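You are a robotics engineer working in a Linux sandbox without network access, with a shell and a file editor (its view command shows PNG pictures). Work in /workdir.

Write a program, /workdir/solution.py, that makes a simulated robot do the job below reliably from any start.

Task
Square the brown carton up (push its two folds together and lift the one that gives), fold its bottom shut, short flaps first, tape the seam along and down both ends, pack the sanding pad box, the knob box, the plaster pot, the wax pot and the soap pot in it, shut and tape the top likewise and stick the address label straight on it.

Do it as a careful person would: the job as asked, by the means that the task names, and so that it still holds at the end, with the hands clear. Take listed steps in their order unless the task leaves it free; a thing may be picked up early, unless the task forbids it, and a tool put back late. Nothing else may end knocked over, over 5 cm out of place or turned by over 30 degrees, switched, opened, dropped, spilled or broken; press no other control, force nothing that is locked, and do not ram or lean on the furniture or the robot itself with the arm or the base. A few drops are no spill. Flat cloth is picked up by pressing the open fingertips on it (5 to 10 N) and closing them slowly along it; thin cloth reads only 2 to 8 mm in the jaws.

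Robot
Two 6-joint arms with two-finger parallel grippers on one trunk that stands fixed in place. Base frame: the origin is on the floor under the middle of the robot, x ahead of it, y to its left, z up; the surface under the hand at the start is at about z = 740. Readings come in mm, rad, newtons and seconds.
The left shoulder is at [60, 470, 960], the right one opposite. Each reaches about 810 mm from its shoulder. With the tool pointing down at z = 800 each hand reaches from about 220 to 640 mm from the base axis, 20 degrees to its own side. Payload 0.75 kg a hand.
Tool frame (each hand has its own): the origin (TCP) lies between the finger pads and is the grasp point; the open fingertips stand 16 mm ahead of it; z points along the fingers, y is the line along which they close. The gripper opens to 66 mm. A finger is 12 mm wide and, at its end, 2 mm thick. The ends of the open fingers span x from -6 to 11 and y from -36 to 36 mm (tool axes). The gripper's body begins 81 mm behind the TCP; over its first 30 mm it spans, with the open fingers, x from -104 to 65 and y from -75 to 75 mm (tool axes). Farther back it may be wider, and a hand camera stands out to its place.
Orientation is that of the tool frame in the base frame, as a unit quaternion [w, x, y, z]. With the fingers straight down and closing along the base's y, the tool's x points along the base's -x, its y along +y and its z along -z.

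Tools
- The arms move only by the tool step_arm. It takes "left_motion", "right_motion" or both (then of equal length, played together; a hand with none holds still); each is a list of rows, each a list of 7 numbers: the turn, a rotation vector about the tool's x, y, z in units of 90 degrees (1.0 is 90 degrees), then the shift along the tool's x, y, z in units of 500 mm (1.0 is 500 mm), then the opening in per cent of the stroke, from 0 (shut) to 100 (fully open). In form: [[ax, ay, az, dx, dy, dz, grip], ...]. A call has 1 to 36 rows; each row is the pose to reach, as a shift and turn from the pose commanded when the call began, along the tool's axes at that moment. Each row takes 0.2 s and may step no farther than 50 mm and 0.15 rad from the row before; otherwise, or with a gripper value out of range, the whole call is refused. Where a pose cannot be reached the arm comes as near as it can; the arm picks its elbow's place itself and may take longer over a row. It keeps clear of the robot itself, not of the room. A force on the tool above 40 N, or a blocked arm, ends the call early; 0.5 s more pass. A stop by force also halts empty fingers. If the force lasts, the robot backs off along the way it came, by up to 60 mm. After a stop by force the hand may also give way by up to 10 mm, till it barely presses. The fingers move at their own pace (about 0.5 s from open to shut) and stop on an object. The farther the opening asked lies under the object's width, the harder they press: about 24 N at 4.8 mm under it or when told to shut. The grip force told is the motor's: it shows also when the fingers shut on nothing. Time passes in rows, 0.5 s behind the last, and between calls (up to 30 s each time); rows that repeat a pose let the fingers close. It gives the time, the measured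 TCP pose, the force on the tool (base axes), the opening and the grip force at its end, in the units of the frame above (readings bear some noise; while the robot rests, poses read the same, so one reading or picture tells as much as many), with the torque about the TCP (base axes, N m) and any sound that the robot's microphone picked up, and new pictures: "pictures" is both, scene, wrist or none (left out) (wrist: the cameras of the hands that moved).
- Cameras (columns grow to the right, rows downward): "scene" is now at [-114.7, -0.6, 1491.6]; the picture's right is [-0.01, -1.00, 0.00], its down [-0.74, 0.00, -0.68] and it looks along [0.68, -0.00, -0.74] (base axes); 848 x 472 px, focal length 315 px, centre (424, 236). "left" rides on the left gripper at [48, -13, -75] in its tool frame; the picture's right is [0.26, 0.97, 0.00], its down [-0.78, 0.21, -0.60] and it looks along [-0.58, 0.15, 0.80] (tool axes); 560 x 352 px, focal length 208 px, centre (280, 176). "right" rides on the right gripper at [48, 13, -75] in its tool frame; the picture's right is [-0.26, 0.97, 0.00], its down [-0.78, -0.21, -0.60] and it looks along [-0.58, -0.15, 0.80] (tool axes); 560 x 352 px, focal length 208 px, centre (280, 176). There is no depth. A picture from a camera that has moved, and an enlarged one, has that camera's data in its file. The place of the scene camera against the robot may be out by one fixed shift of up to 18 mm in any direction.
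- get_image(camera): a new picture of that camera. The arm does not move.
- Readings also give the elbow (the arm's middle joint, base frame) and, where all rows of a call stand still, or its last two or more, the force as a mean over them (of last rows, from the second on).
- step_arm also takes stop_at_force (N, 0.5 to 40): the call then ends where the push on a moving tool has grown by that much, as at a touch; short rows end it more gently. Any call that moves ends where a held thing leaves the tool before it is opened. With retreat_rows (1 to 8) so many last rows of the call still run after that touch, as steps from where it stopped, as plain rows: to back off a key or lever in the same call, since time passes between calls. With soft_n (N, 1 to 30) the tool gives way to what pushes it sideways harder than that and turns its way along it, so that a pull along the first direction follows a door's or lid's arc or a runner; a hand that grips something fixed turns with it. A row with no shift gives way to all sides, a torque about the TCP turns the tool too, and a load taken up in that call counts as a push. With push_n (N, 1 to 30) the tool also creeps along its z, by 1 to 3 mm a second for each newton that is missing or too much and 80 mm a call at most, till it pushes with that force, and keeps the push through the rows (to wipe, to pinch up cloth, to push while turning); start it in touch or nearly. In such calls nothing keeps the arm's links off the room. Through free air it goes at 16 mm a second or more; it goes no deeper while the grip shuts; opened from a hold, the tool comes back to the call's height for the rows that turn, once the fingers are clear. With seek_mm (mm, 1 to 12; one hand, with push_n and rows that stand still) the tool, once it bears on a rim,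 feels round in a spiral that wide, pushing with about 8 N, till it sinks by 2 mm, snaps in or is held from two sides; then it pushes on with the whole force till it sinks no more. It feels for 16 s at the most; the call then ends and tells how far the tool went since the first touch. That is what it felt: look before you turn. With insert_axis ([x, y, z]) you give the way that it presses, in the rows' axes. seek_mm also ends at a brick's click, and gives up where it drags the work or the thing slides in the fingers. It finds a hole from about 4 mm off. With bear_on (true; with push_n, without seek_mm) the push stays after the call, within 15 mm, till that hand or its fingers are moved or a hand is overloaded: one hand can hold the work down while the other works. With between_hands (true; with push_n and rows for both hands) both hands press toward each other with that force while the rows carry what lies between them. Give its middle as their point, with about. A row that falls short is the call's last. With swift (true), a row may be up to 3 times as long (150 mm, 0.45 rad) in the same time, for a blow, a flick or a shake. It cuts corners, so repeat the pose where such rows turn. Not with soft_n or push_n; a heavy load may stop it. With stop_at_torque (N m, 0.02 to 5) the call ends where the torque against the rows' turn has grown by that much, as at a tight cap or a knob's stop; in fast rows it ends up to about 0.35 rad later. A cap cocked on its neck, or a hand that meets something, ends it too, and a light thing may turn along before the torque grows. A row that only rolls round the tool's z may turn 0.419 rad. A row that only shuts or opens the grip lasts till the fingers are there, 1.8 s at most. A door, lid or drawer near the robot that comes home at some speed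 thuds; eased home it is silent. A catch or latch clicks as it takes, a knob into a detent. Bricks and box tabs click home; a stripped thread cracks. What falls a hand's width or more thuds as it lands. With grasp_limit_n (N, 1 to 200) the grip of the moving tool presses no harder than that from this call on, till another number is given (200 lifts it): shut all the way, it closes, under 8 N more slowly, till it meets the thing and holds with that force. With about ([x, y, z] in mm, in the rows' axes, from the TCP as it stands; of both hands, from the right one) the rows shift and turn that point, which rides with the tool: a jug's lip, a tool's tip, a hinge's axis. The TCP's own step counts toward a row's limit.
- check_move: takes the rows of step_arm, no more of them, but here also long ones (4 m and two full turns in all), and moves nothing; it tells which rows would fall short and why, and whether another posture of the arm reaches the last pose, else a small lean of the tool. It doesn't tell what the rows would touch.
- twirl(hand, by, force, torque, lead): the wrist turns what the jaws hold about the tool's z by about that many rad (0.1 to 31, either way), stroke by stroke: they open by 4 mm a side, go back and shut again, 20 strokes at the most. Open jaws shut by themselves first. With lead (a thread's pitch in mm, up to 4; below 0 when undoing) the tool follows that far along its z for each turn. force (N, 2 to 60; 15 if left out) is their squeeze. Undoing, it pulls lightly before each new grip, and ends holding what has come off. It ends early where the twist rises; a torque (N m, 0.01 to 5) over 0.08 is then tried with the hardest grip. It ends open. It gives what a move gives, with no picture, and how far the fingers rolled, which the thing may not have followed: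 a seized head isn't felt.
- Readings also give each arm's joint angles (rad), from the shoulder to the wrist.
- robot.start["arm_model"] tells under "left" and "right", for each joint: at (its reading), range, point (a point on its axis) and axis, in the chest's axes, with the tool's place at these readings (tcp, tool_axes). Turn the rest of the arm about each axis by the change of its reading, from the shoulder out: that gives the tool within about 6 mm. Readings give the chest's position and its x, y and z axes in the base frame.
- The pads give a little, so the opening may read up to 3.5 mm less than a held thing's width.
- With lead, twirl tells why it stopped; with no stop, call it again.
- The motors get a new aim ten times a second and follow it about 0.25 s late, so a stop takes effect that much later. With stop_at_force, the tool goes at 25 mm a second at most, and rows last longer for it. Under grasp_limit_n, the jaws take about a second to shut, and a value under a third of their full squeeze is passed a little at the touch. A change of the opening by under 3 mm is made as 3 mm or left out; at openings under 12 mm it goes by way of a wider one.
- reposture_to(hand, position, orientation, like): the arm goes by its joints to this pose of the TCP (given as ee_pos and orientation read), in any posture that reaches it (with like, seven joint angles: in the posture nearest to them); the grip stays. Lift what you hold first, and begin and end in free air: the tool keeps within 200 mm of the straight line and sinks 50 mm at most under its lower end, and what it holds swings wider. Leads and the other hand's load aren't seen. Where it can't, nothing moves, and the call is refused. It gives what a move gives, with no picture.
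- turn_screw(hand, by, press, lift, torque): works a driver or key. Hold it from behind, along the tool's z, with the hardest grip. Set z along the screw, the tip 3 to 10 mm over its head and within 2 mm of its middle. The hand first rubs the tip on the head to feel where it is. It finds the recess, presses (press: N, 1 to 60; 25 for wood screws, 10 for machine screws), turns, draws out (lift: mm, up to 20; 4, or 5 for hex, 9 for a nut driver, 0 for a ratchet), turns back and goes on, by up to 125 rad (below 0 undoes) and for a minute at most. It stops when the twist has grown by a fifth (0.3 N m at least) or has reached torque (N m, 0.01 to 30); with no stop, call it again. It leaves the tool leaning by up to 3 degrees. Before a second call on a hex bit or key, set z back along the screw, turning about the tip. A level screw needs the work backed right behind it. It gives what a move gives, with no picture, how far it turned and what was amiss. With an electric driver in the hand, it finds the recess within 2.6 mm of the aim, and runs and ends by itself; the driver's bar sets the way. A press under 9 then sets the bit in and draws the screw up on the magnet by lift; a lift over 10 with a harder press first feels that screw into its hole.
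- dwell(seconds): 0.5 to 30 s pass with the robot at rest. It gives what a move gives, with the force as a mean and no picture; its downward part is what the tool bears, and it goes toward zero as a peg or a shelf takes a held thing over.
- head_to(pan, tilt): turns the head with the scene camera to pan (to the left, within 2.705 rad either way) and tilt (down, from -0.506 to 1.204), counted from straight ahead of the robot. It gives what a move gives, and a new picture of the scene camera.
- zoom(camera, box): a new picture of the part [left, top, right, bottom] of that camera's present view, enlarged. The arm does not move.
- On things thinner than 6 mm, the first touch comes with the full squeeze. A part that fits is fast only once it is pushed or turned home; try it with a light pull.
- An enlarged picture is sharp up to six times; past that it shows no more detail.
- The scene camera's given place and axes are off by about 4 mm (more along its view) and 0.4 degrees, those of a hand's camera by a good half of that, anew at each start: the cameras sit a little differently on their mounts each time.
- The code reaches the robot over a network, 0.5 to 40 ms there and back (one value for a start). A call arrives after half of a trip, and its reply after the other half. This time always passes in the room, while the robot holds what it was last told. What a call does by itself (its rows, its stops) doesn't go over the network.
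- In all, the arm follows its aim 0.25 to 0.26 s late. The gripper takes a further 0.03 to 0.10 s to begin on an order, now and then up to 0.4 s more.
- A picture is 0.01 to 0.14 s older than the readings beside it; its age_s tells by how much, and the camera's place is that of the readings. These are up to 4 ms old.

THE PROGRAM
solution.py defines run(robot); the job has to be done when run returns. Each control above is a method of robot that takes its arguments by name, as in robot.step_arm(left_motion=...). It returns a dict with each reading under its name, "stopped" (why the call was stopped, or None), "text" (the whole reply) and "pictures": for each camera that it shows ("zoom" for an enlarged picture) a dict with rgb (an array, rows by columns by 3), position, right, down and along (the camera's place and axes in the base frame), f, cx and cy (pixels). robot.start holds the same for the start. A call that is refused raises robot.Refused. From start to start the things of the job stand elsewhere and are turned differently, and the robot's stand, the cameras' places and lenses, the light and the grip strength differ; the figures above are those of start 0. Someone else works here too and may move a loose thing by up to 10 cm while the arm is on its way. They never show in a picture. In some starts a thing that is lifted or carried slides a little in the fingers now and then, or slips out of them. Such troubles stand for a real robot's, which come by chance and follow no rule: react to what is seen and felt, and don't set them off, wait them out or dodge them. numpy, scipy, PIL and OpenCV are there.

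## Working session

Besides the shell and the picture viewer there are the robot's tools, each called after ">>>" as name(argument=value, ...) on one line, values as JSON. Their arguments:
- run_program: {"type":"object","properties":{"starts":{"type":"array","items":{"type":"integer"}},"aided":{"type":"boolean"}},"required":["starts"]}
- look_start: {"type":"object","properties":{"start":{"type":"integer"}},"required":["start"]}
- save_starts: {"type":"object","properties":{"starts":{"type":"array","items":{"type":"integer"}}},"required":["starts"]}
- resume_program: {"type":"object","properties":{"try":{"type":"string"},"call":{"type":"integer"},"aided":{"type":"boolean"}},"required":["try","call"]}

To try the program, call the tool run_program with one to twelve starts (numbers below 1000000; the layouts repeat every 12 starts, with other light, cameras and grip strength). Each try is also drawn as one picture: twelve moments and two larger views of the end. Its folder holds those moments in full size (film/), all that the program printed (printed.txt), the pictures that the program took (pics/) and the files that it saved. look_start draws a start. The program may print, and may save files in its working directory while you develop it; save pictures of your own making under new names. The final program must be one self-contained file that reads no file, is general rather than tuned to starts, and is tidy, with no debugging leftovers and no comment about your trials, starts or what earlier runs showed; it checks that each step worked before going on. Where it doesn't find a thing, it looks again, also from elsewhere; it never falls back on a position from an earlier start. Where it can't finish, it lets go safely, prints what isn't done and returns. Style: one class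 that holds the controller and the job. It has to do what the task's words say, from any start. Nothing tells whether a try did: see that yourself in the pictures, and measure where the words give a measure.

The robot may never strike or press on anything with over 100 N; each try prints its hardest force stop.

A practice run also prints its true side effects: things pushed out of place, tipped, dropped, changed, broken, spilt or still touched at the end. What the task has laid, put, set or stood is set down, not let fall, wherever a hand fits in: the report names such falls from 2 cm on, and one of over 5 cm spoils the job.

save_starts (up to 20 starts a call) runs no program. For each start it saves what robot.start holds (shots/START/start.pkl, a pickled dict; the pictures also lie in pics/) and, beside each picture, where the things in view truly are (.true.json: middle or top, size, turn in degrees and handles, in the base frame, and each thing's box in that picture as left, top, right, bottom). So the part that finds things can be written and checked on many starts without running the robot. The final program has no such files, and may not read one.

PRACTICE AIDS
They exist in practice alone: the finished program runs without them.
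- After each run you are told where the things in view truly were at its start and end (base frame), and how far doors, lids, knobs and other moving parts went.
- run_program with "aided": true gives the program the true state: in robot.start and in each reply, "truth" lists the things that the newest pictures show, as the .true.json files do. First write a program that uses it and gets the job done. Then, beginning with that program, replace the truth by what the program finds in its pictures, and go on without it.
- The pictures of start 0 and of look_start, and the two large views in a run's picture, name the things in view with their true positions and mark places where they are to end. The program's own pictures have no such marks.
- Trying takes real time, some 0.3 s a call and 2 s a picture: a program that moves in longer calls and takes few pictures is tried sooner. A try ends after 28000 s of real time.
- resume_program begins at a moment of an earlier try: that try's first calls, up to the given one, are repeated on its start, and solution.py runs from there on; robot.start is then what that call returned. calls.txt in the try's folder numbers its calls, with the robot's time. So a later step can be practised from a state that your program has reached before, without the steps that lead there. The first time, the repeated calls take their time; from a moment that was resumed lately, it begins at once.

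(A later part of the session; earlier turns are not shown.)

```bash
cd /workdir && cat src/30_sight.py src/40_find.py
```

```text
    # ---------------------------------------------------------------- cameras and calibration

    def picture(self, camera, box=None):
        """A new picture with the camera's place as the robot reads it."""
        if box is None:
            data = self.call('get_image', camera=camera)['pictures'][camera]
        else:
            data = self.call('zoom', camera=camera, box=[int(b) for b in box])['pictures']['zoom']
        return self.view_of(data)

    @staticmethod
    def view_of(data):
        axes = np.array([data[name] for name in ('right', 'down', 'along')], float).T
        return View(data['rgb'], vec(*data['position']), axes, data['f'], vec(data['cx'], data['cy']))

    @staticmethod
    def true_scene_view(view, error):
        return view._replace(origin=view.origin + error[:3], axes=from_rotvec(error[3:]) @ view.axes)

    @staticmethod
    def true_hand_view(view, hand, q, offset, mount):
        (p0, R0), (p1, R1) = forward(hand, q), forward(hand, q + offset)
        return view._replace(origin=p1 + R1 @ ((view.origin - p0) @ R0 + mount[:3]),
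                             axes=R1 @ from_rotvec(mount[3:]) @ R0.T @ view.axes)

    def box_round(self, points):
        """The part of the scene camera's picture that holds these points."""
        height, width = self.overview.rgb.shape[:2]
        pixels = project(self.true_scene_view(self.overview, self.scene_error), points)
        low, high = pixels.min(0), pixels.max(0)
        size = np.minimum(max(*((high - low) / (width, height)), 1 / 6), 1) * vec(width, height)
        corner = np.clip((low + high - size) / 2, 0, (width, height) - size)
        return np.r_[corner, corner + size]

    def look_at(self, centre, size):
        """An enlarged picture of the space of this size round centre, by the scene camera."""
        corners = centre + np.array(list(product((-0.5, 0.5), repeat=3))) * size
        return self.true_scene_view(self.picture('scene', self.box_round(corners)), self.scene_error)

    def look_from(self, hand):
        self.wait(STILL)
        view, arm = self.picture(hand), self.arms[hand]
        return self.true_hand_view(view, hand, self.read_joints(hand), arm.offset, arm.mount)

    def look_towards(self, hand, target, azimuth, dip, distance):
        """A picture that a hand takes in this direction, with the target clear of the fingers."""
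        R = frame(heading(azimuth, dip + 12), x=-Z)
        self.enter(**{hand: [tip_at(target - distance * heading(azimuth, dip), R, point=HAND_CAMERA)]}, grip=100.0)
        view = self.look_from(hand)
        self.park(hand)
        return view

    @staticmethod
    def texture(view, ground):
        """The fine pattern that a view shows at a grid of points, and where it is not hidden by the robot."""
        rgb = sample(view.rgb, project(view, ground))
        seen = cv2.morphologyEx(np.uint8((rgb[..., 0] > 45) & (rgb[..., 0] >= rgb[..., 2])),
                                cv2.MORPH_CLOSE, np.ones((7, 7)))
        grey = np.log(rgb.mean(-1, dtype=np.float32) + 25)
        return cv2.GaussianBlur(grey, (0, 0), 1) - cv2.GaussianBlur(grey, (0, 0), 5), seen

    def match_patches(self, view, ground, pattern, known, reach):
        """Pairs of a pixel in a hand's view and the point of the map that looks the same."""
        half = 16
        own, seen = self.texture(view, ground)
        usable = cv2.erode(seen, np.ones((2 * half + 5,) * 2)) & known
        edge, pixels, points = half + reach, [], []
        for i, j in np.argwhere(usable[edge:-edge:18, edge:-edge:18]) * 18 + edge:
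            likeness = cv2.matchTemplate(pattern[i - edge:i + edge + 1, j - edge:j + edge + 1],
                                         own[i - half:i + half + 1, j - half:j + half + 1], cv2.TM_CCOEFF_NORMED)
            a, b = np.unravel_index(likeness.argmax(), likeness.shape)
            if likeness[a, b] < 0.55 or min(a, b) < 1 or max(a, b) >= 2 * reach:
                continue
            lines = np.array([likeness[a - 1:a + 2, b], likeness[a, b - 1:b + 2]])
            sharpness = 2 * lines[:, 1] - lines[:, 0] - lines[:, 2]
            if sharpness.min() > 0.03:
                pixels.append(project(view, ground[i, j]))
                points.append(ground[i + a - reach, j + b - reach]
                              + np.r_[(lines[:, 2] - lines[:, 0]) / (2 * sharpness), 0])
        return np.reshape(pixels, (-1, 2)), np.reshape(points, (-1, 3))

    def table_map(self, tiles, error):
        """A map of the table with a point per mm: the points, their pattern, and where that is known."""
        views = [self.true_scene_view(tile, error) for tile in tiles]
        ground = np.stack(np.broadcast_arrays(*np.ogrid[200:760, -620:620], TABLE), -1)
        flat = self.find_flat(views[0])
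        if flat is not None:
            u, w, _ = np.moveaxis((ground - flat.p) @ flat.R, -1, 0)
            inside = (np.abs(w) < 135) & (np.abs(u) < 205)
            ground[inside, 2] += np.interp(u[inside], [-205, -35], [7.5, 13.5])
        pattern, known = np.zeros(ground.shape[:2], np.float32), np.zeros(ground.shape[:2], np.uint8)
        for view in views:
            own, seen = self.texture(view, ground)
            seen = cv2.erode(seen, np.ones((25, 25)))
            pattern, known = np.where(seen, own, pattern), known | seen
        return ground, pattern, known

    def fit_errors(self, tiles, shots):
        """The errors of the scene camera, the joints and the hand cameras that make all views agree."""
        spread = np.r_[[12] * 3, [0.012] * 3, np.tile(np.r_[[0.04] * 6, [2] * 3, [0.004] * 3], 2)]

        def hand_view(x, hand, q, view):
            offset, mount = (x * spread)[6:].reshape(2, 2, 6)[HANDS.index(hand)]
            return self.true_hand_view(view, hand, q, offset, mount)

        def misfit(x, pairs):
            scene = self.true_scene_view(tiles[0], (x * spread)[:6])
            return np.concatenate([project(hand_view(x, *shot), cast(scene, theirs, z)) - pixels
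                                   for shot, pixels, theirs, z in pairs])

        x = np.zeros(len(spread))
        for reach, scales in ((45, np.geomspace(15, 1.5, 10)), (12, np.geomspace(2, 0.5, 6)), (5, [0.3] * 6)):
            ground, pattern, known = self.table_map(tiles, (x * spread)[:6])
            scene, pairs = self.true_scene_view(tiles[0], (x * spread)[:6]), []
            for shot in shots:
                pixels, points = self.match_patches(hand_view(x, *shot), ground, pattern, known, reach)
                pairs.append((shot, pixels, project(scene, points), points[:, 2]))
            for scale in scales:
                errors = misfit(x, pairs)
                weight = np.repeat(1 / np.hypot(scale, np.linalg.norm(errors, axis=1)), 2)
                slopes = np.stack([(misfit(x + d, pairs) - errors).ravel() for d in np.eye(len(x)) * 1e-4], 1) * 1e4
                slopes *= weight[:, None]
                x = x - np.linalg.solve(slopes.T @ slopes + 4 * np.eye(len(x)),
                                        slopes.T @ (errors.ravel() * weight) + 4 * x)
        agreeing = [(np.linalg.norm(misfit(x, [pair]), axis=1) < 1).sum() for pair in pairs]
        return x * spread, np.reshape(agreeing, (-1, 2))

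    def calibrate(self):
        """Measure how the readings are off, by comparing the hands' views of the table with the head's."""
        self.park()
        self.call('head_to', pan=0.0, tilt=0.88)
        self.wait(STILL)
        self.overview = self.picture('scene')
        for _ in range(3):
            tiles = [self.look_at(vec(x, y, TABLE), size) for x, y, size in (
                (450, 0, (480, 640, 0)), (360, 340, (280, 400, 0)), (360, -340, (280, 400, 0)),
                (360, 0, (280, 400, 0)), (610, 0, (280, 500, 0)))]
            shots = []
            for q in CALIBRATION_POSES:
                self.swing_to(q, q, grip=100.0)
                self.wait(STILL)
                shots += [(hand, self.read_joints(hand), self.picture(hand)) for hand in HANDS]
            self.park()
            errors, agreeing = self.fit_errors(tiles, shots)
            if (agreeing > 25).sum(0).min() >= 5:
                self.scene_error = errors[:6]
                for hand, (offset, mount) in zip(HANDS, errors[6:].reshape(2, 2, 6)):
                    arm = self.arms[hand]
                    arm.offset, arm.mount, arm.q = offset, mount, arm.q + offset
                    arm.way = Way(*forward(hand, arm.q), arm.grip, np.zeros(3))
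                return
        raise Trouble('the cameras could not be calibrated')


    # ---------------------------------------------------------------- finding things

    @staticmethod
    def edge_field(view, faint):
        """For each pixel the doubled direction of its edge, of length near one where the edge is clear."""
        image = cv2.GaussianBlur(np.log(view.rgb.astype(np.float32) + 30), (0, 0), 1)
        gx, gy = (cv2.Sobel(image, cv2.CV_32F, *order) / 8 for order in ((1, 0), (0, 1)))
        xx, yy, xy = (gx * gx).mean(-1), (gy * gy).mean(-1), (gx * gy).mean(-1)
        return np.stack([yy - xx, -2 * xy], -1) / (xx + yy + faint ** 2)[..., None]

    @staticmethod
    def edge_scores(view, field, lines):
        """How well each group of lines runs along edges: about 0 to 1."""
        ends = project(view, lines.reshape(len(lines), -1, 2, 3))
        start, run = ends[:, :, 0], ends[:, :, 1] - ends[:, :, 0]
        pixels = start[:, :, None] + run[:, :, None] * np.linspace(0.06, 0.94, 10)[:, None]
        values = sample(field, pixels.reshape(len(lines), -1, 2)).reshape(pixels.shape).mean(2)
        doubled = 2 * np.arctan2(run[..., 1], run[..., 0])
        return (values[..., 0] * np.cos(doubled) + values[..., 1] * np.sin(doubled)).reshape(lines.shape[:-2]).mean(-1)

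    @staticmethod
    def likeness(view, colour, bridge=1):
        """For each pixel, from 0 to 1, how much it is like this colour; gaps so wide in pixels are bridged."""
        ratio = np.log(cv2.blur(view.rgb, (2, 2)).astype(np.float32) + 20) - np.log(np.float32(colour) + 20)
        brighter = ratio.mean(-1)
        like = np.exp(-((ratio - brighter[..., None]) ** 2).sum(-1) / 0.25 ** 2 - brighter ** 2 / 0.5 ** 2)
        return cv2.morphologyEx(like, cv2.MORPH_CLOSE, np.ones((bridge, bridge)))

    def fit(self, view, shape, guess, reach, yaw_reach, faint=0.03):
        """The place and yaw near a guess at which a shape agrees best with a view, and how well (0 to 1)."""
        lines, field = np.array(shape.lines, float), self.edge_field(view, faint)
        size, pixel = np.ptp(lines[..., :2], axis=(0, 1)).max(), np.linalg.norm(guess.p - view.origin) / view.f
        likeness = None if shape.colour is None else self.likeness(view, shape.colour, int(10 / pixel) * 2 + 1)

        def agreement(blurred, places, R):
            score = np.mean([self.edge_scores(view, blurred, part @ R.T + places[:, None, None, None]).max(1)
                             for part in (lines[None], *shape.flaps)], 0)
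            if likeness is None:
                return score
            coloured = sample(likeness, project(view, np.array(shape.spots) @ R.T + places[:, None])).mean(1)
            return score * (0.05 + 0.95 * coloured ** 2)

        best, spans = vec(*guess.p[:2], azimuth_of(guess.R[:, 0])), vec(reach, reach, yaw_reach)
        for step in [step for step in (5.0, 2.0, 0.7) if step < reach / 2]:
            steps = vec(step, step, np.degrees(2 * step / size))
            grids = [b + np.arange(-(r // s), r // s + 1) * s for b, r, s in zip(best, spans, steps)]
            places = np.array(list(product(grids[0], grids[1], [guess.p[2]])))
            blurred = cv2.GaussianBlur(field, (0, 0), max(0.5 * step / pixel, 0.8))
            scores = np.array([agreement(blurred, places, turn(Z, yaw)) for yaw in grids[2]])
            i, j = np.unravel_index(scores.argmax(), scores.shape)
            best, spans = vec(*places[j, :2], grids[2][i]), np.minimum(1.7 * steps, spans)
        return Way(vec(*best[:2], guess.p[2]), turn(Z, best[2])), scores[i, j]

    def found(self, view, shape, guess, reach, yaw_reach, least, faint=0.03):
        """The pose of a shape near a guess, or None where it agrees less than the least."""
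        pose, score = self.fit(view, shape, guess, reach, yaw_reach, faint)
        return pose if score > least else None

    def search(self, name, centre, size, find, hand=None):
        """Find a thing in a space with the scene camera; failing that, look with a free hand."""
        pose = find(self.look_at(centre, size))
        if pose is None and hand:
            azimuth = azimuth_of(centre - SHOULDER * vec(1, SIDE[hand], 1))
            pose = find(self.look_towards(hand, centre, azimuth, 60, 320))
        if pose is None:
            raise Trouble(f'the {name} is not seen')
        return pose

    def find_flat(self, view):
        """The middle of the flat carton, with x towards its right fold, or None."""
        lines = []
        for w in (-1, 1):
            lines += chain((-202.5, 55 * w, 7.5), (-202.5, 131 * w, 7.5), (-37.5, 131 * w, 13.5), (-37.5, 55 * w, 13.5))
            lines += chain((-32.5, 55 * w, 13.5), (-32.5, 135 * w, 13.5), (202.5, 135 * w, 13.5), (202.5, 55 * w, 13.5))
        self.looks = Shape(lines)
        return self.found(view, self.looks, standing_at(440, 0, -90), 170, 35, 0.4)

    def see_flat(self):
        """The flat carton: the middle of its lowest long wall, with x towards the right fold."""
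        self.carton = self.search('flat carton', vec(450, 0, TABLE), (480, 640, 0), self.find_flat, 'left')
        return Way(self.carton.p - 85 * self.carton.R[:, 0], self.carton.R)

    @staticmethod
    def sleeve_shape(angle):
        """The opened carton on its long wall, with its short walls at this angle."""
        lean, top = 85 * np.cos(np.radians(angle)) * X, (170 * np.sin(np.radians(angle)) + 5) * Z
        lines = chain(vec(-118, -135, 2) - lean, vec(118, -135, 2) - lean)
        lines += [(vec(x, -131, 8) - lean, vec(x, -131, -6) + top + lean) for x in (-122, 122)]
        lines += [(vec(x, -50, 0) + top + lean, vec(x, 50, 0) + top + lean) for x in (-123.5, 123.5)]
        return Shape(lines + chain(*rectangle(top + lean, 236, 270)))

    def see_sleeve(self):
        """Find the opened carton, and tell the angle of its short walls."""
        def find(view):
            fits = [(*self.fit(view, self.sleeve_shape(angle), self.carton, 110, 20), angle)
                    for angle in range(62, 100, 4)]
            pose, score, angle = max(fits, key=lambda fit: fit[1])
            return (pose, angle) if score > 0.37 else None

        self.carton, angle = self.search('opened carton', self.carton.p + 90 * Z, (400, 480, 180), find, 'left')
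        self.looks = self.sleeve_shape(angle)
        return angle

    def carton_shape(self, view, base, state):
        """The standing carton with its upper flaps in this state."""
        top, eye = base + WALL, (view.origin - self.carton.p) @ self.carton.R
        walls = [line for a, b in chain(*rectangle(top * Z, 247, 177)) if (eye - a)[:2] @ (a + b)[:2] > 0
                 for line in chain(a - top * Z, a, b, b - top * Z)]
        flaps = [flap_edges(side + opposite, top, angles) for side, angles in zip((90, 0), state) if len(angles)
                 for opposite in (0, 180)]
        return Shape(walls, flaps=flaps)

    def see_carton(self, base, state, hand='right', reach=110):
        def find(view):
            self.looks = self.carton_shape(view, base, state)
            return self.found(view, self.looks, self.carton, reach, reach / 4, 0.3 if hand else 0.2, CARD_EDGE)

        size = (290 + reach, 290 + reach, base + WALL + FLAP)
        self.carton = self.search('carton', self.carton.p + size[2] / 2 * Z, size, find, hand)
        return self.carton

    def resemblance(self, base, state, reach=110):
        """How much the carton looks as if it stood with its upper flaps in this state."""
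        view = self.look_at(self.carton.p + (base + WALL + FLAP) / 2 * Z, (400, 400, base + WALL + FLAP))
        return self.fit(view, self.carton_shape(view, base, state), self.carton, reach, reach / 4, CARD_EDGE)[1]

    def check_carton_unmoved(self):
        """With the hands about to touch the carton, see that it is still where it was seen."""
        view = self.look_at(self.carton.p + 90 * Z, (440, 560, 180))
        there, anywhere = (self.fit(view, self.looks, self.carton, reach, reach / 4, 0.02)[1] for reach in (12, 110))
        if anywhere > there + 0.08:
            raise Trouble('the carton has been moved')

    @staticmethod
    def shape_of(good, eye=None):
        """A good's top; with the camera's place in the good's axes, also what it sees of the sides."""
        length, width, height = good.size
        top = height * Z
        corners = ring(top, length / 2) if good.round else rectangle(top, length, width)
        lines = chain(*corners)
        if eye is not None and good.round:
            foot = ring(0 * Z, length / 2, azimuth_of(eye) - 88, azimuth_of(eye) + 88, 1)
            lines += 2 * [(point, point + top) for point in foot]
        elif eye is not None:
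            lines += box_edges(corners, eye)
        return Shape(lines, [top + f * (corner - top) for corner in corners for f in (0.5, 0.8)], good.colour)

    def fit_good(self, view, good, guess, reach, yaw_reach=10):
        shape = self.shape_of(good, (view.origin - guess.p) @ guess.R)
        return self.fit(view, shape, guess, reach, 0 if good.round else yaw_reach, 0.02)

    def find_good(self, view, good):
        """Where a good stands, or None."""
        guess = Way(vec(500, 390, BOARD), np.eye(3))
        if good.round:
            pose, score = self.fit_good(view, good, self.fit_good(view, good, guess, 240)[0], 6)
        else:
            rough, _ = self.fit(view, self.shape_of(good), guess, 240, 90)
            pose, score = max((self.fit_good(view, good, Way(rough.p, rough.R @ turn(Z, yaw)), 45) for yaw in (0, 90)),
                              key=lambda fit: fit[1])
        return pose if score > (0.3 if good.round else 0.15) else None

    def see_goods(self, goods):
        """Where those of these goods stand that are seen; the first has to be."""
        def find(view):
            poses = {good: self.find_good(view, good) for good in goods}
            return poses[goods[0]] and {good: pose for good, pose in poses.items() if pose}

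        return self.search(goods[0].name, vec(500, 390, BOARD + 30), (500, 440, 80), find, 'left')

    def find_gun(self, view):
        """The lying tape gun, or None."""
        top = ROLL + 25 * Z
        lines = chain(*ring(top, 53)) + chain(*ring(top, 36.5))
        lines += 3 * chain((-25, -8, -12), (-148, -8, -12)) + 3 * chain((-25, -27.5, 11), (-148, -27.5, 11))
        spots = ring(top, 26, count=6) + [vec(x, -18.5, 10) for x in range(-140, -40, 15)]
        return self.found(view, Shape(lines, spots, RED), Way(vec(440, -300, TABLE + 29), np.eye(3)), 160, 40, 0.2)

    def gun_below(self, gun):
        """Where the right hand, which is over the handle, sees the gun; None if it is not about there."""
        lines = [line for radius in (53, 36.5) for line in chain(*ring(ROLL + 25 * Z, radius, 130, 230, 5))]
        lines += 3 * [((-35, across, 11), (-145, across, 11)) for across in (-8, -29)]
        return self.found(self.look_from('right'), Shape(lines), gun, 14, 3, 0.6)

    def see_gun_in_hand(self):
        """Measure how the gun has slid in the fingers and turned about the line on which they close."""
        (p, R), plane, hub = self.pose('right'), turn(X, 90), ROLL + 25 * Z
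        guess = Way((GUN_IN_HAND.p + GUN_IN_HAND.R @ hub) @ plane, plane.T @ GUN_IN_HAND.R @ plane.T)
        view = self.look_at(p + R @ plane @ guess.p, (190, 190, 190))
        view = view._replace(origin=(view.origin - p) @ R @ plane, axes=(R @ plane).T @ view.axes)
        lines = np.array([line for radius in (36.5, 53) for line in chain(*ring(0 * Z, radius, count=18))])
        pose = self.found(view, Shape(lines @ plane.T), guess, 55, 32, 0.45)
        if pose is None:
            raise Trouble('the tape gun is not seen in the hand')
        R = plane @ pose.R @ plane
        self.held = Way(plane @ pose.p - R @ hub, R)
        self.arms['right'].contact = self.held.p + R @ ROLLER

    def see_gun(self):
        return self.search('tape gun', vec(440, -320, TABLE + 30), (480, 360, 60), self.find_gun, 'right')

    def find_label(self, view, guess, reach, corners=LABEL):
        """The address label, with x along it towards the top of its print, or None."""
        unprinted = int(3 * view.f / np.linalg.norm(guess.p - view.origin)) * 2 + 1
        view = view._replace(rgb=cv2.morphologyEx(view.rgb, cv2.MORPH_CLOSE, np.ones((unprinted, unprinted))))
        return self.found(view, Shape(chain(*corners), 0.9 * corners, WHITE), guess, reach, 40, 0.2, 0.06)

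    def see_label(self, guess, reach, corners=LABEL, hand='right'):
        size = (130 + 2 * reach, 100 + 2 * reach, 0)
        return self.search('label', guess.p, size, lambda view: self.find_label(view, guess, reach, corners), hand)
```

```bash
cd /workdir && cat src/60_tape.py src/70_pack.py src/90_run.py
```

```text
    # ---------------------------------------------------------------- taping

    @staticmethod
    def over_handle(gun, height, ahead=0.0, grip=None):
        """The right hand over the lying gun's handle, with its large camera towards the handle's end."""
        return Way(gun.p + gun.R @ (HANDLE + vec(ahead, 0, height)), frame(-Z, x=gun.R[:, 0]), grip)

    def take_gun(self):
        """Lift the gun by its handle; its head sinks until the handle rests against the gripper."""
        for _ in range(3):
            gun = self.see_gun()
            self.enter(right=[self.over_handle(gun, height) for height in (230, -6)], grip=70.0)
            self.move(right=self.over_handle(gun, 70))
            self.settle('right')
            seen = self.gun_below(gun)
            if seen:
                gun = seen
                self.move(right=self.over_handle(gun, -6), step=12)
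                self.settle('right')
                self.move(right=Way(grip=0.0))
                if 17 < self.width('right') < 27:
                    break
                self.move(right=Way(grip=70.0))
            self.move(right=self.over_handle(gun, 230))
            self.park('right')
        else:
            raise Trouble('the tape gun could not be gripped')
        self.gun, self.held = self.gun or gun, GUN_IN_HAND
        self.load('right', self.put_gun_back)
        path = [self.over_handle(gun, *stage) for stage in ((60, 15), (120, 45), (165, 75), (260, 75))]
        self.move(right=path, step=12)
        self.move(right=Way(R=turn(gun.R[:, 1], -32) @ path[-1].R))
        self.move(right=5 * [Way()], grasp_limit_n=14)
        self.move(right=5 * [Way()], grasp_limit_n=200)
        arm = self.arms['right']
        arm.contact, arm.weight, arm.bias = self.held.p + self.held.R @ ROLLER, 4.0, np.zeros(6)

    def gun_way(self, roller, travel, tilt, push=0 * Z):
        """The way point that holds the gun's roller there, with the handle leading at this tilt."""
        s, c = np.sin(np.radians(tilt)), np.cos(np.radians(tilt))
        R = np.c_[-s * Z - c * travel, c * Z - s * travel, np.cross(Z, travel)] @ self.held.R.T
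        return tip_at(roller, R, None, push, self.arms['right'].contact)

    def put_gun_back(self):
        """Set the gun's head on the table and lower the handle until the gun lies where it lay."""
        gun = self.gun
        path = [self.over_handle(gun, height, 72) for height in (260, 165, 135)]
        self.enter(right=path)
        self.move(right=path[1], step=20)
        self.settle('right', within=3)
        self.move(right=path[2], step=8)
        self.arms['right'].weight = 0.0
        self.move(right=[self.over_handle(gun, *stage) for stage in ((92, 33), (46, 6), (8, -6))], step=10)
        self.settle('right', within=3)
        self.move(right=self.over_handle(gun, -4, -8), step=4)
        self.move(right=Way(grip=70.0))
        self.unload('right')
        self.gun = None
        self.move(right=self.over_handle(gun, 200), step=25)
        self.park('right')

    def draw_tape(self, base):
        """Roll the tape up the right end, along the seam and down the left end, and tear it off there."""
        top, aside = (base + WALL + 2) * Z, np.zeros(3)

        def roller(along, up, tilt, inward=0.0, down=0.0):
            p, R = self.carton[:2]
            return self.gun_way(p + top + R @ (vec(along, 0, up) + aside), -R[:, 0], tilt,
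                                R @ vec(-np.sign(along) * inward, 0, -down))

        def roll(*stages, step=4, steer=Y):
            self.move(right=[roller(*stage) for stage in stages], step=step)
            reached = (self.point('right', self.arms['right'].contact) - self.carton.p - top) @ self.carton.R
            aside[:] = np.clip(aside - 0.7 * steer * (reached - stages[-1][1] * Z), -22, 22)

        def steady(along, across, up, azimuth=-54, dip=45, grip=0.0, force=0.0):
            p, R = self.carton[:2]
            pointing = R @ frame(heading(azimuth, dip), x=-Z)
            return tip_at(p + top + R @ vec(along, across, up), pointing, grip, -force * Z)

        self.enter(right=[roller(150, 50, 85), roller(150, -52, 85)])
        self.move(right=roller(175, 25, 85))
        for force in (4, 5, 6):
            aside[:] = 0
            for along, up in ((175, -10), (165, -30)):
                self.move(right=roller(along, up, 85), step=15)
                self.wait(STILL)
                self.see_gun_in_hand()
            if ease('right', [roller(*stage) for stage in ((150, -52, 85), (119, 18, 80), (-152, -30, 24))]) < 0:
                raise Trouble('the tape gun hangs askew')
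            self.move(right=roller(150, -52, 85), step=10)
            self.settle('right')
            self.rips = 0
            roll((135.5, -52, 85), (135.5, -52, 85, force))
            roll((135.5, -8, 85, force))
            self.see_carton(base, SHUT, None, 45)
            if self.rips:
                break
        else:
            raise Trouble('the tape does not take hold')
        roll((135.5, 4, 85, 3.5), (132, 17, 84, 2), (119, 18, 80), (114, 12, 72, 0, 6))
        roll((108, 12, 55, 0, 8), (90, 12, 55, 0, 8))
        roll((54, 12, 55, 0, 8), step=5)
        self.move(left=[steady(-78, 0, 18, 0, 42, 85.0), steady(-100, 15, 40, 0, 42), steady(-100, 100, 45, 0, 55),
                        steady(-70, 110, 45, -40, 58), steady(-10, 66, 25)], step=20)
        self.move(left=steady(-10, 62, 0, force=10), step=6)
        roll((-30, 12, 55, 0, 8), step=8)
        roll((-105, 12, 48, 0, 8), step=8)
        # On the left end the gun gives in the grip, and the less so the flatter it is held.
        roll((-140, 12, 44, 0, 8), (-162, 10, 38, 0, 6))
        for along, tilt in ((-160, 28), (-152, 20)):
            roll((along, -14, tilt), steer=Y + Z)
        for stage in ((-14, 20, 4), (-26, 20, 4.5), (-38, 22, 5), (-49, 25, 5)):
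            roll((-135.5, *stage), steer=Y + Z)
        roll((-135.5, -30, 22, 6), (-135.5, -49, 25, 6.5), step=3)
        roll((-135.5, -46, 40, 3), (-135.5, -44, 58, 3), step=5)
        self.move(right=[roller(-175, -32, 65), roller(-200, 16, 74)], step=10)
        aside[:] = 0
        self.move(left=steady(-10, 90, 40), right=roller(-190, 45, 78))
        self.shift(left=vec(-20, 150, 60))
        self.park('left')
        self.move(right=roller(150, 50, 85))

    @staticmethod
    def seam(base):
        return [(along, 0, base + WALL + 2) for along in range(-114, 115, 6)]

    @staticmethod
    def tape_seen(view, carton, track):
        """For each point of a line on the carton, whether it is more orange than the card on both sides."""
        points = np.array(track)[:, None] + np.outer((-48, -40, -10, -5, 5, 10, 40, 48), Y)
        colours = sample(cv2.blur(view.rgb, (3, 3)), project(view, carton.p + points @ carton.R.T)) + 10.0
        orange = np.log(colours[..., 0] / colours[..., 2])
        return np.median(orange[:, 2:6], 1) - np.median(orange[:, [0, 1, 6, 7]], 1) > 0.45

    def check_tape(self, base):
        """See that the tape lies along the whole seam and down both ends."""
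        carton, top = self.see_carton(base, SHUT), base + WALL + 2
        depths = range(8, 42 if self.strips < 3 else 30, 4)   # short ends are taped over again, but not without end
        left, right = ([(along, 0, top - depth) for depth in depths] for along in (-123.5, 123.5))
        near = self.look_at(carton.p + top * Z, (290, 290, 120))
        behind = self.look_towards('right', carton.p + carton.R @ right[3], azimuth_of(carton.R[:, 0]) + 140, 35, 160)
        parts = ('seam', near, self.seam(base)), ('left end', near, left), ('right end', behind, right)
        for part, view, track in parts:
            if (~self.tape_seen(view, carton, track)).sum() > 1:
                raise Trouble(f'tape is missing on the {part}')

    def seal(self, base):
        """Shut the long flaps and tape them."""
        self.shut_long_flaps(base)
        self.take_gun()
        self.draw_tape(base)
        self.strips += 1
        self.put_gun_back()
        self.check_tape(base)
        self.strips = 0

    # ---------------------------------------------------------------- packing

    @staticmethod
    def carry(start, end):
        """A way from over the goods to over the carton, which rises above the flaps first."""
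        spin = from_rotvec(rotvec(end.R @ start.R.T) / 4)
        return [Way(vec(*(0.75 * start.p + 0.25 * end.p)[:2], end.p[2]), spin @ start.R), end]

    def plan_packing(self, good, standing, carton):
        """The way points that take a good, from the side where the hand has most room, and set it in its place."""
        pose, lift, up = standing[good], max(14, good.size[2] - 21) * Z, TABLE + WALL + FLAP
        others = [(other, standing[other]) for other in standing if other != good]
        target = carton.p + carton.R @ good.place + lift
        R = carton.R @ frame(heading(good.yaw, 90 - good.lean), x=-heading(good.yaw))
        clear = up + 6 - ((hand_outline(0) - FINGERTIP) @ R.T)[48:, 2].min()
        inside = [tip_at(vec(*target[:2], up + 22) + lift - 20 * carton.R[:, 0], turn(carton.R[:, 1], -14) @ R),
                  tip_at(vec(*target[:2], clear), R), tip_at(target + 9 * Z, R), tip_at(target, R)]
        options, sides = [], range(0, 360, 15 if good.round else 180 if good.size[0] > 60 else 90)
        for side, more in product(sides, (0, 8) if good.round else (0, -8, -14)):
            azimuth = azimuth_of(pose.R[:, 0]) + side
            R = frame(heading(azimuth, 90 - good.lean - more), x=-heading(azimuth))
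            grasp = tip_at(pose.p + lift, R)
            before = Way(grasp.p - 70 * R[:, 2], R)
            swept = np.concatenate([p + hand_outline(66) @ R.T for p in np.linspace(before.p, grasp.p, 6)])
            path = [Way(before.p + 80 * Z, R), before, grasp, Way(grasp.p + 120 * Z, R)]
            margin = ease('left', path + self.carry(path[3], inside[0]) + inside)
            if margin > 0:
                width = good.size[0 if side % 180 else 1]
                merit = min(room_round(others, swept), 20) + 40 * min(margin, 0.3) - 1.5 * abs(more)
                options.append((merit, width, more, path))
        if not options:
            raise Trouble(f'the {good.name} is out of reach')
        _, width, more, path = max(options, key=lambda option: option[0])
        sunk = good.size[0] / 2 * np.sin(np.radians(abs(more))) * Z
        return width, path, inside[:2] + [Way(way.p + sunk / 2, way.R) for way in inside[2:]]

    def set_back(self, path):
        """Stand the good in the left hand where it was taken from."""
        self.enter(left=path)
        self.move(left=Way(path[1].p + 10 * Z, path[1].R), step=15)
        self.settle('left')
        self.move(left=path[1], step=3)
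        self.move(left=Way(grip=100.0))
        self.unload('left')
        self.move(left=path[2:])

    def lower_into_carton(self, over, low):
        """Lower the held good almost to its place; where it meets another, try a little to the side. Tell how far."""
        for aside in (0 * X, -9 * X, 9 * Y, -9 * Y) @ self.carton.R.T:
            self.move(left=Way(over.p + aside, over.R), step=20)
            self.move(left=Way(low.p + aside, low.R), step=12)
            if self.pose('left')[0][2] < low.p[2] + 12:
                self.settle('left')
                return aside
        raise Trouble('there is no room in the carton')

    def pack(self, good):
        """Take a good from where it stands and set it down in the carton."""
        if good in self.packed:
            return
        carton = self.put_in_place(UPRIGHT)
        standing = self.see_goods(GOODS[GOODS.index(good):])
        standing[good], _ = self.fit_good(self.look_at(standing[good].p + 30 * Z, (160, 160, 80)), good,
                                          standing[good], 35)
        width, (above, before, grasp, high), inside = self.plan_packing(good, standing, carton)
        self.enter(left=[above], grip=100.0)
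        self.move(left=before)
        self.settle('left')
        views = self.look_from('left'), self.look_at(standing[good].p + 30 * Z, (160, 160, 80))
        if max(self.fit_good(view, good, standing[good], 5, 3)[1] for view in views) < 0.25:
            raise Trouble(f'the {good.name} is no longer where it was seen')
        self.move(left=grasp, step=15)
        self.settle('left')
        self.move(left=Way(grip=0.0))
        if abs(self.width('left') - width) > 8:
            raise Trouble(f'the {good.name} is not between the fingers')
        self.load('left', lambda: self.set_back([high, grasp, before, above]))
        self.move(left=[high] + self.carry(high, inside[0]))
        self.move(left=inside[1], step=20)
        self.settle('left')
        self.check_carton_unmoved()
        aside = self.lower_into_carton(*inside[1:3])
        self.move(left=Way(inside[3].p + aside), step=3)
        if not self.holds('left'):
            raise Trouble(f'the {good.name} has slipped out of the fingers')
        self.move(left=Way(grip=min(100.0, (width + 9) / 0.66)))
        self.unload('left')
        self.packed.add(good)
        self.move(left=Way(inside[1].p + aside), step=15)
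        self.move(left=inside[0])
        self.park('left')

    # ---------------------------------------------------------------- labelling

    @staticmethod
    def label_hold(label, shift, grip, back=0.0, dip=12, tilt=0):
        """The right hand on the corner of a label's free end, coming in from the side."""
        along = heading(75, dip)
        return tip_at(label.p + label.R @ (vec(-47, -22, 0) + shift - back * along),
                      label.R @ turn(Y, -tilt) @ frame(along, y=Z), grip)

    def take_label(self):
        """Pinch the end of the label that stands out from the feeder, and draw it off."""
        label = self.see_label(Way(vec(420, -470, TABLE + 75), np.eye(3)), 200)
        path = [self.label_hold(label, up * Z, 50.0, back) for up, back in ((110, 60), (0, 45), (0, 0))]
        off = [self.label_hold(label, shift, 0.0)
               for shift in ((0, 0, 0), (-8, 0, 5), (-20, 0, 20), (-28, 0, 50), (-30, 0, 100), (0, 0, 170))]

        def put_back():
            self.swing_to(right=OUTSTRETCHED)
            self.enter(right=off[::-1])
            self.move(right=off[::-1], step=6)
            self.move(right=path[::-1], step=10)
            self.unload('right')

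        self.enter(right=path, grip=50.0)
        self.move(right=path[1])
        self.settle('right')
        self.move(right=path[2], step=10)
        self.settle('right')
        if not self.find_label(self.look_at(label.p, (200, 200, 0)), label, 5):
            raise Trouble('the label is no longer where it was seen')
        self.move(right=off[0])
        self.load('right', put_back)
        self.move(right=off[1:], step=6)
        if self.find_label(self.look_at(label.p, (200, 200, 0)), label, 5):
            self.unload('right')
            raise Trouble('the label is still on its feeder')

    @staticmethod
    def press_on(label, along, across, up=0.0, force=0.0):
        """The shut left fingers on a point of the label."""
        R = label.R @ frame(heading(-25, 55), y=-heading(-25))
        return tip_at(label.p + label.R @ vec(along, across, up), R, 0.0, -force * Z)

    def dabs(self, label, points):
        """A way that presses on these points of the label, one after the other."""
        return [self.press_on(label, *point, up, force)
                for point in points for up, force in ((9, 0), (0, 0), (0, 4), (0, 4), (9, 0))]

    def lay_label(self):
        """Hold the label over the near long flap, along the seam, and stick its head end down."""
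        if self.labelled:
            return
        carton = self.put_in_place(UPRIGHT, SHUT)
        aim = place = Way(carton.p + carton.R @ LABEL_PLACE, carton.R)

        def hold(up, grip=0.0, back=0.0, dip=10, tilt=0):
            return self.label_hold(aim, (1, 7, up), grip, back, dip, tilt)

        self.take_label()
        self.swing_to(right=OUTSTRETCHED)
        self.enter(right=[hold(120, dip=4, tilt=10), hold(8)])
        self.move(right=hold(40, dip=4, tilt=10))
        self.settle('right')
        self.check_carton_unmoved()
        for _ in range(3):
            self.move(right=[hold(18, dip=6, tilt=6), hold(8)], step=4)
            self.settle('right')
            seen = self.see_label(place, 30, LABEL_HEAD, None)
            askew = place.R @ seen.R.T
            if np.linalg.norm(seen.p - place.p) < 8 and abs(azimuth_of(askew[:, 0])) < 2:
                break
            aim = Way(place.p + askew @ (aim.p - seen.p), askew @ aim.R)
        self.enter(left=[self.press_on(place, 0, 22, 110), self.press_on(place, 48, 22)], grip=0.0)
        self.move(left=self.press_on(place, 0, 22, 12))
        self.settle('left')
        self.unload('right')
        self.labelled = True
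        self.move(left=self.dabs(place, ((0, 22), (24, 22), (44, 22), (44, 0), (24, 0), (5, 5)))[:-1], step=10)
        self.move(right=hold(13, 20.0), ramp=True, step=2)
        self.move(right=hold(13, 20.0, 28, 14), step=5)
        self.move(left=[self.press_on(place, 5, 5, 9), self.press_on(place, 5, 60, 110)], step=20)
        self.park('left')
        self.move(right=hold(120, 20.0, 28, 20))
        self.park('right')

    def see_label_on_carton(self):
        carton = self.put_in_place(UPRIGHT, SHUT)
        return self.see_label(Way(carton.p + carton.R @ LABEL_PLACE, carton.R), 30)

    def press_label(self):
        """Press the label on all over, from its stuck end on."""
        label = self.see_label_on_carton()
        points = [(48 - 16 * row, across * (-1) ** row) for row in range(7) for across in (30, 10, -10, -30)]
        self.enter(left=[self.press_on(label, 48, 30, up) for up in (110, 0)], grip=0.0)
        self.move(left=self.press_on(label, 48, 30, 12))
        self.settle('left')
        self.check_carton_unmoved()
        self.move(left=self.dabs(label, points), step=21)
        self.shift(left=110 * Z)
        self.park('left')
        label = self.see_label_on_carton()
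        if abs(azimuth_of(self.carton.R.T @ label.R[:, 0])) > 8:
            print('The label is not straight.')

    # ---------------------------------------------------------------- the job

    def withdraw(self):
        """Ease off, set down what is held, and take both hands out of the way."""
        for hand in HANDS:
            self.adopt_pose(hand, stopped=False)
            if not self.holds(hand):
                self.unload(hand)
        with suppress(Trouble, self.robot.Refused):
            self.move(**{hand: Way(grip=arm.grip if arm.set_down else max(arm.grip, 50.0))
                         for hand, arm in self.arms.items()}, grasp_limit_n=200)
        for hand in HANDS:
            p, R = self.pose(hand)
            back = p - 25 * R[:, 2] + 10 * Z
            with suppress(Trouble, self.robot.Refused):
                self.move(**{hand: [Way(back), Way(vec(*back[:2], max(back[2], TABLE + 350)))]}, step=15)
        for hand, arm in self.arms.items():
            with suppress(Trouble, self.robot.Refused):
                if arm.set_down:
                    arm.set_down()
                self.park(hand)

    def attempt(self, name, step, *arguments):
        """Do a step, up to five times; tell whether it worked."""
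        for _ in range(5):
            try:
                step(*arguments)
                return True
            except (Trouble, self.robot.Refused) as trouble:
                print(f'Trying to {name}: {trouble}.')
                self.withdraw()
        return False

    def work(self):
        """Do the job step by step, and tell what is not done."""
        steps = [('calibrate the cameras', self.calibrate),
                 ('square the carton up', self.square_up),
                 ('stand the carton bottom up', self.stand_up),
                 ('fold the short bottom flaps', self.fold_short_flaps, BOTTOM_UP),
                 ('shut and tape the bottom', self.seal, BOTTOM_UP),
                 ('turn the carton over', self.turn_over),
                 *((f'pack the {good.name}', self.pack, good) for good in GOODS),
                 ('fold the short top flaps', self.fold_short_flaps, UPRIGHT),
                 ('shut and tape the top', self.seal, UPRIGHT),
                 ('lay the label on the carton', self.lay_label),
                 ('press the label on', self.press_label)]
        for done, step in enumerate(steps):
            if not self.attempt(*step):
                print('Not done:', ', '.join(name for name, *_ in steps[done:]))
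                return


def run(robot):
    Packer(robot).work()
```

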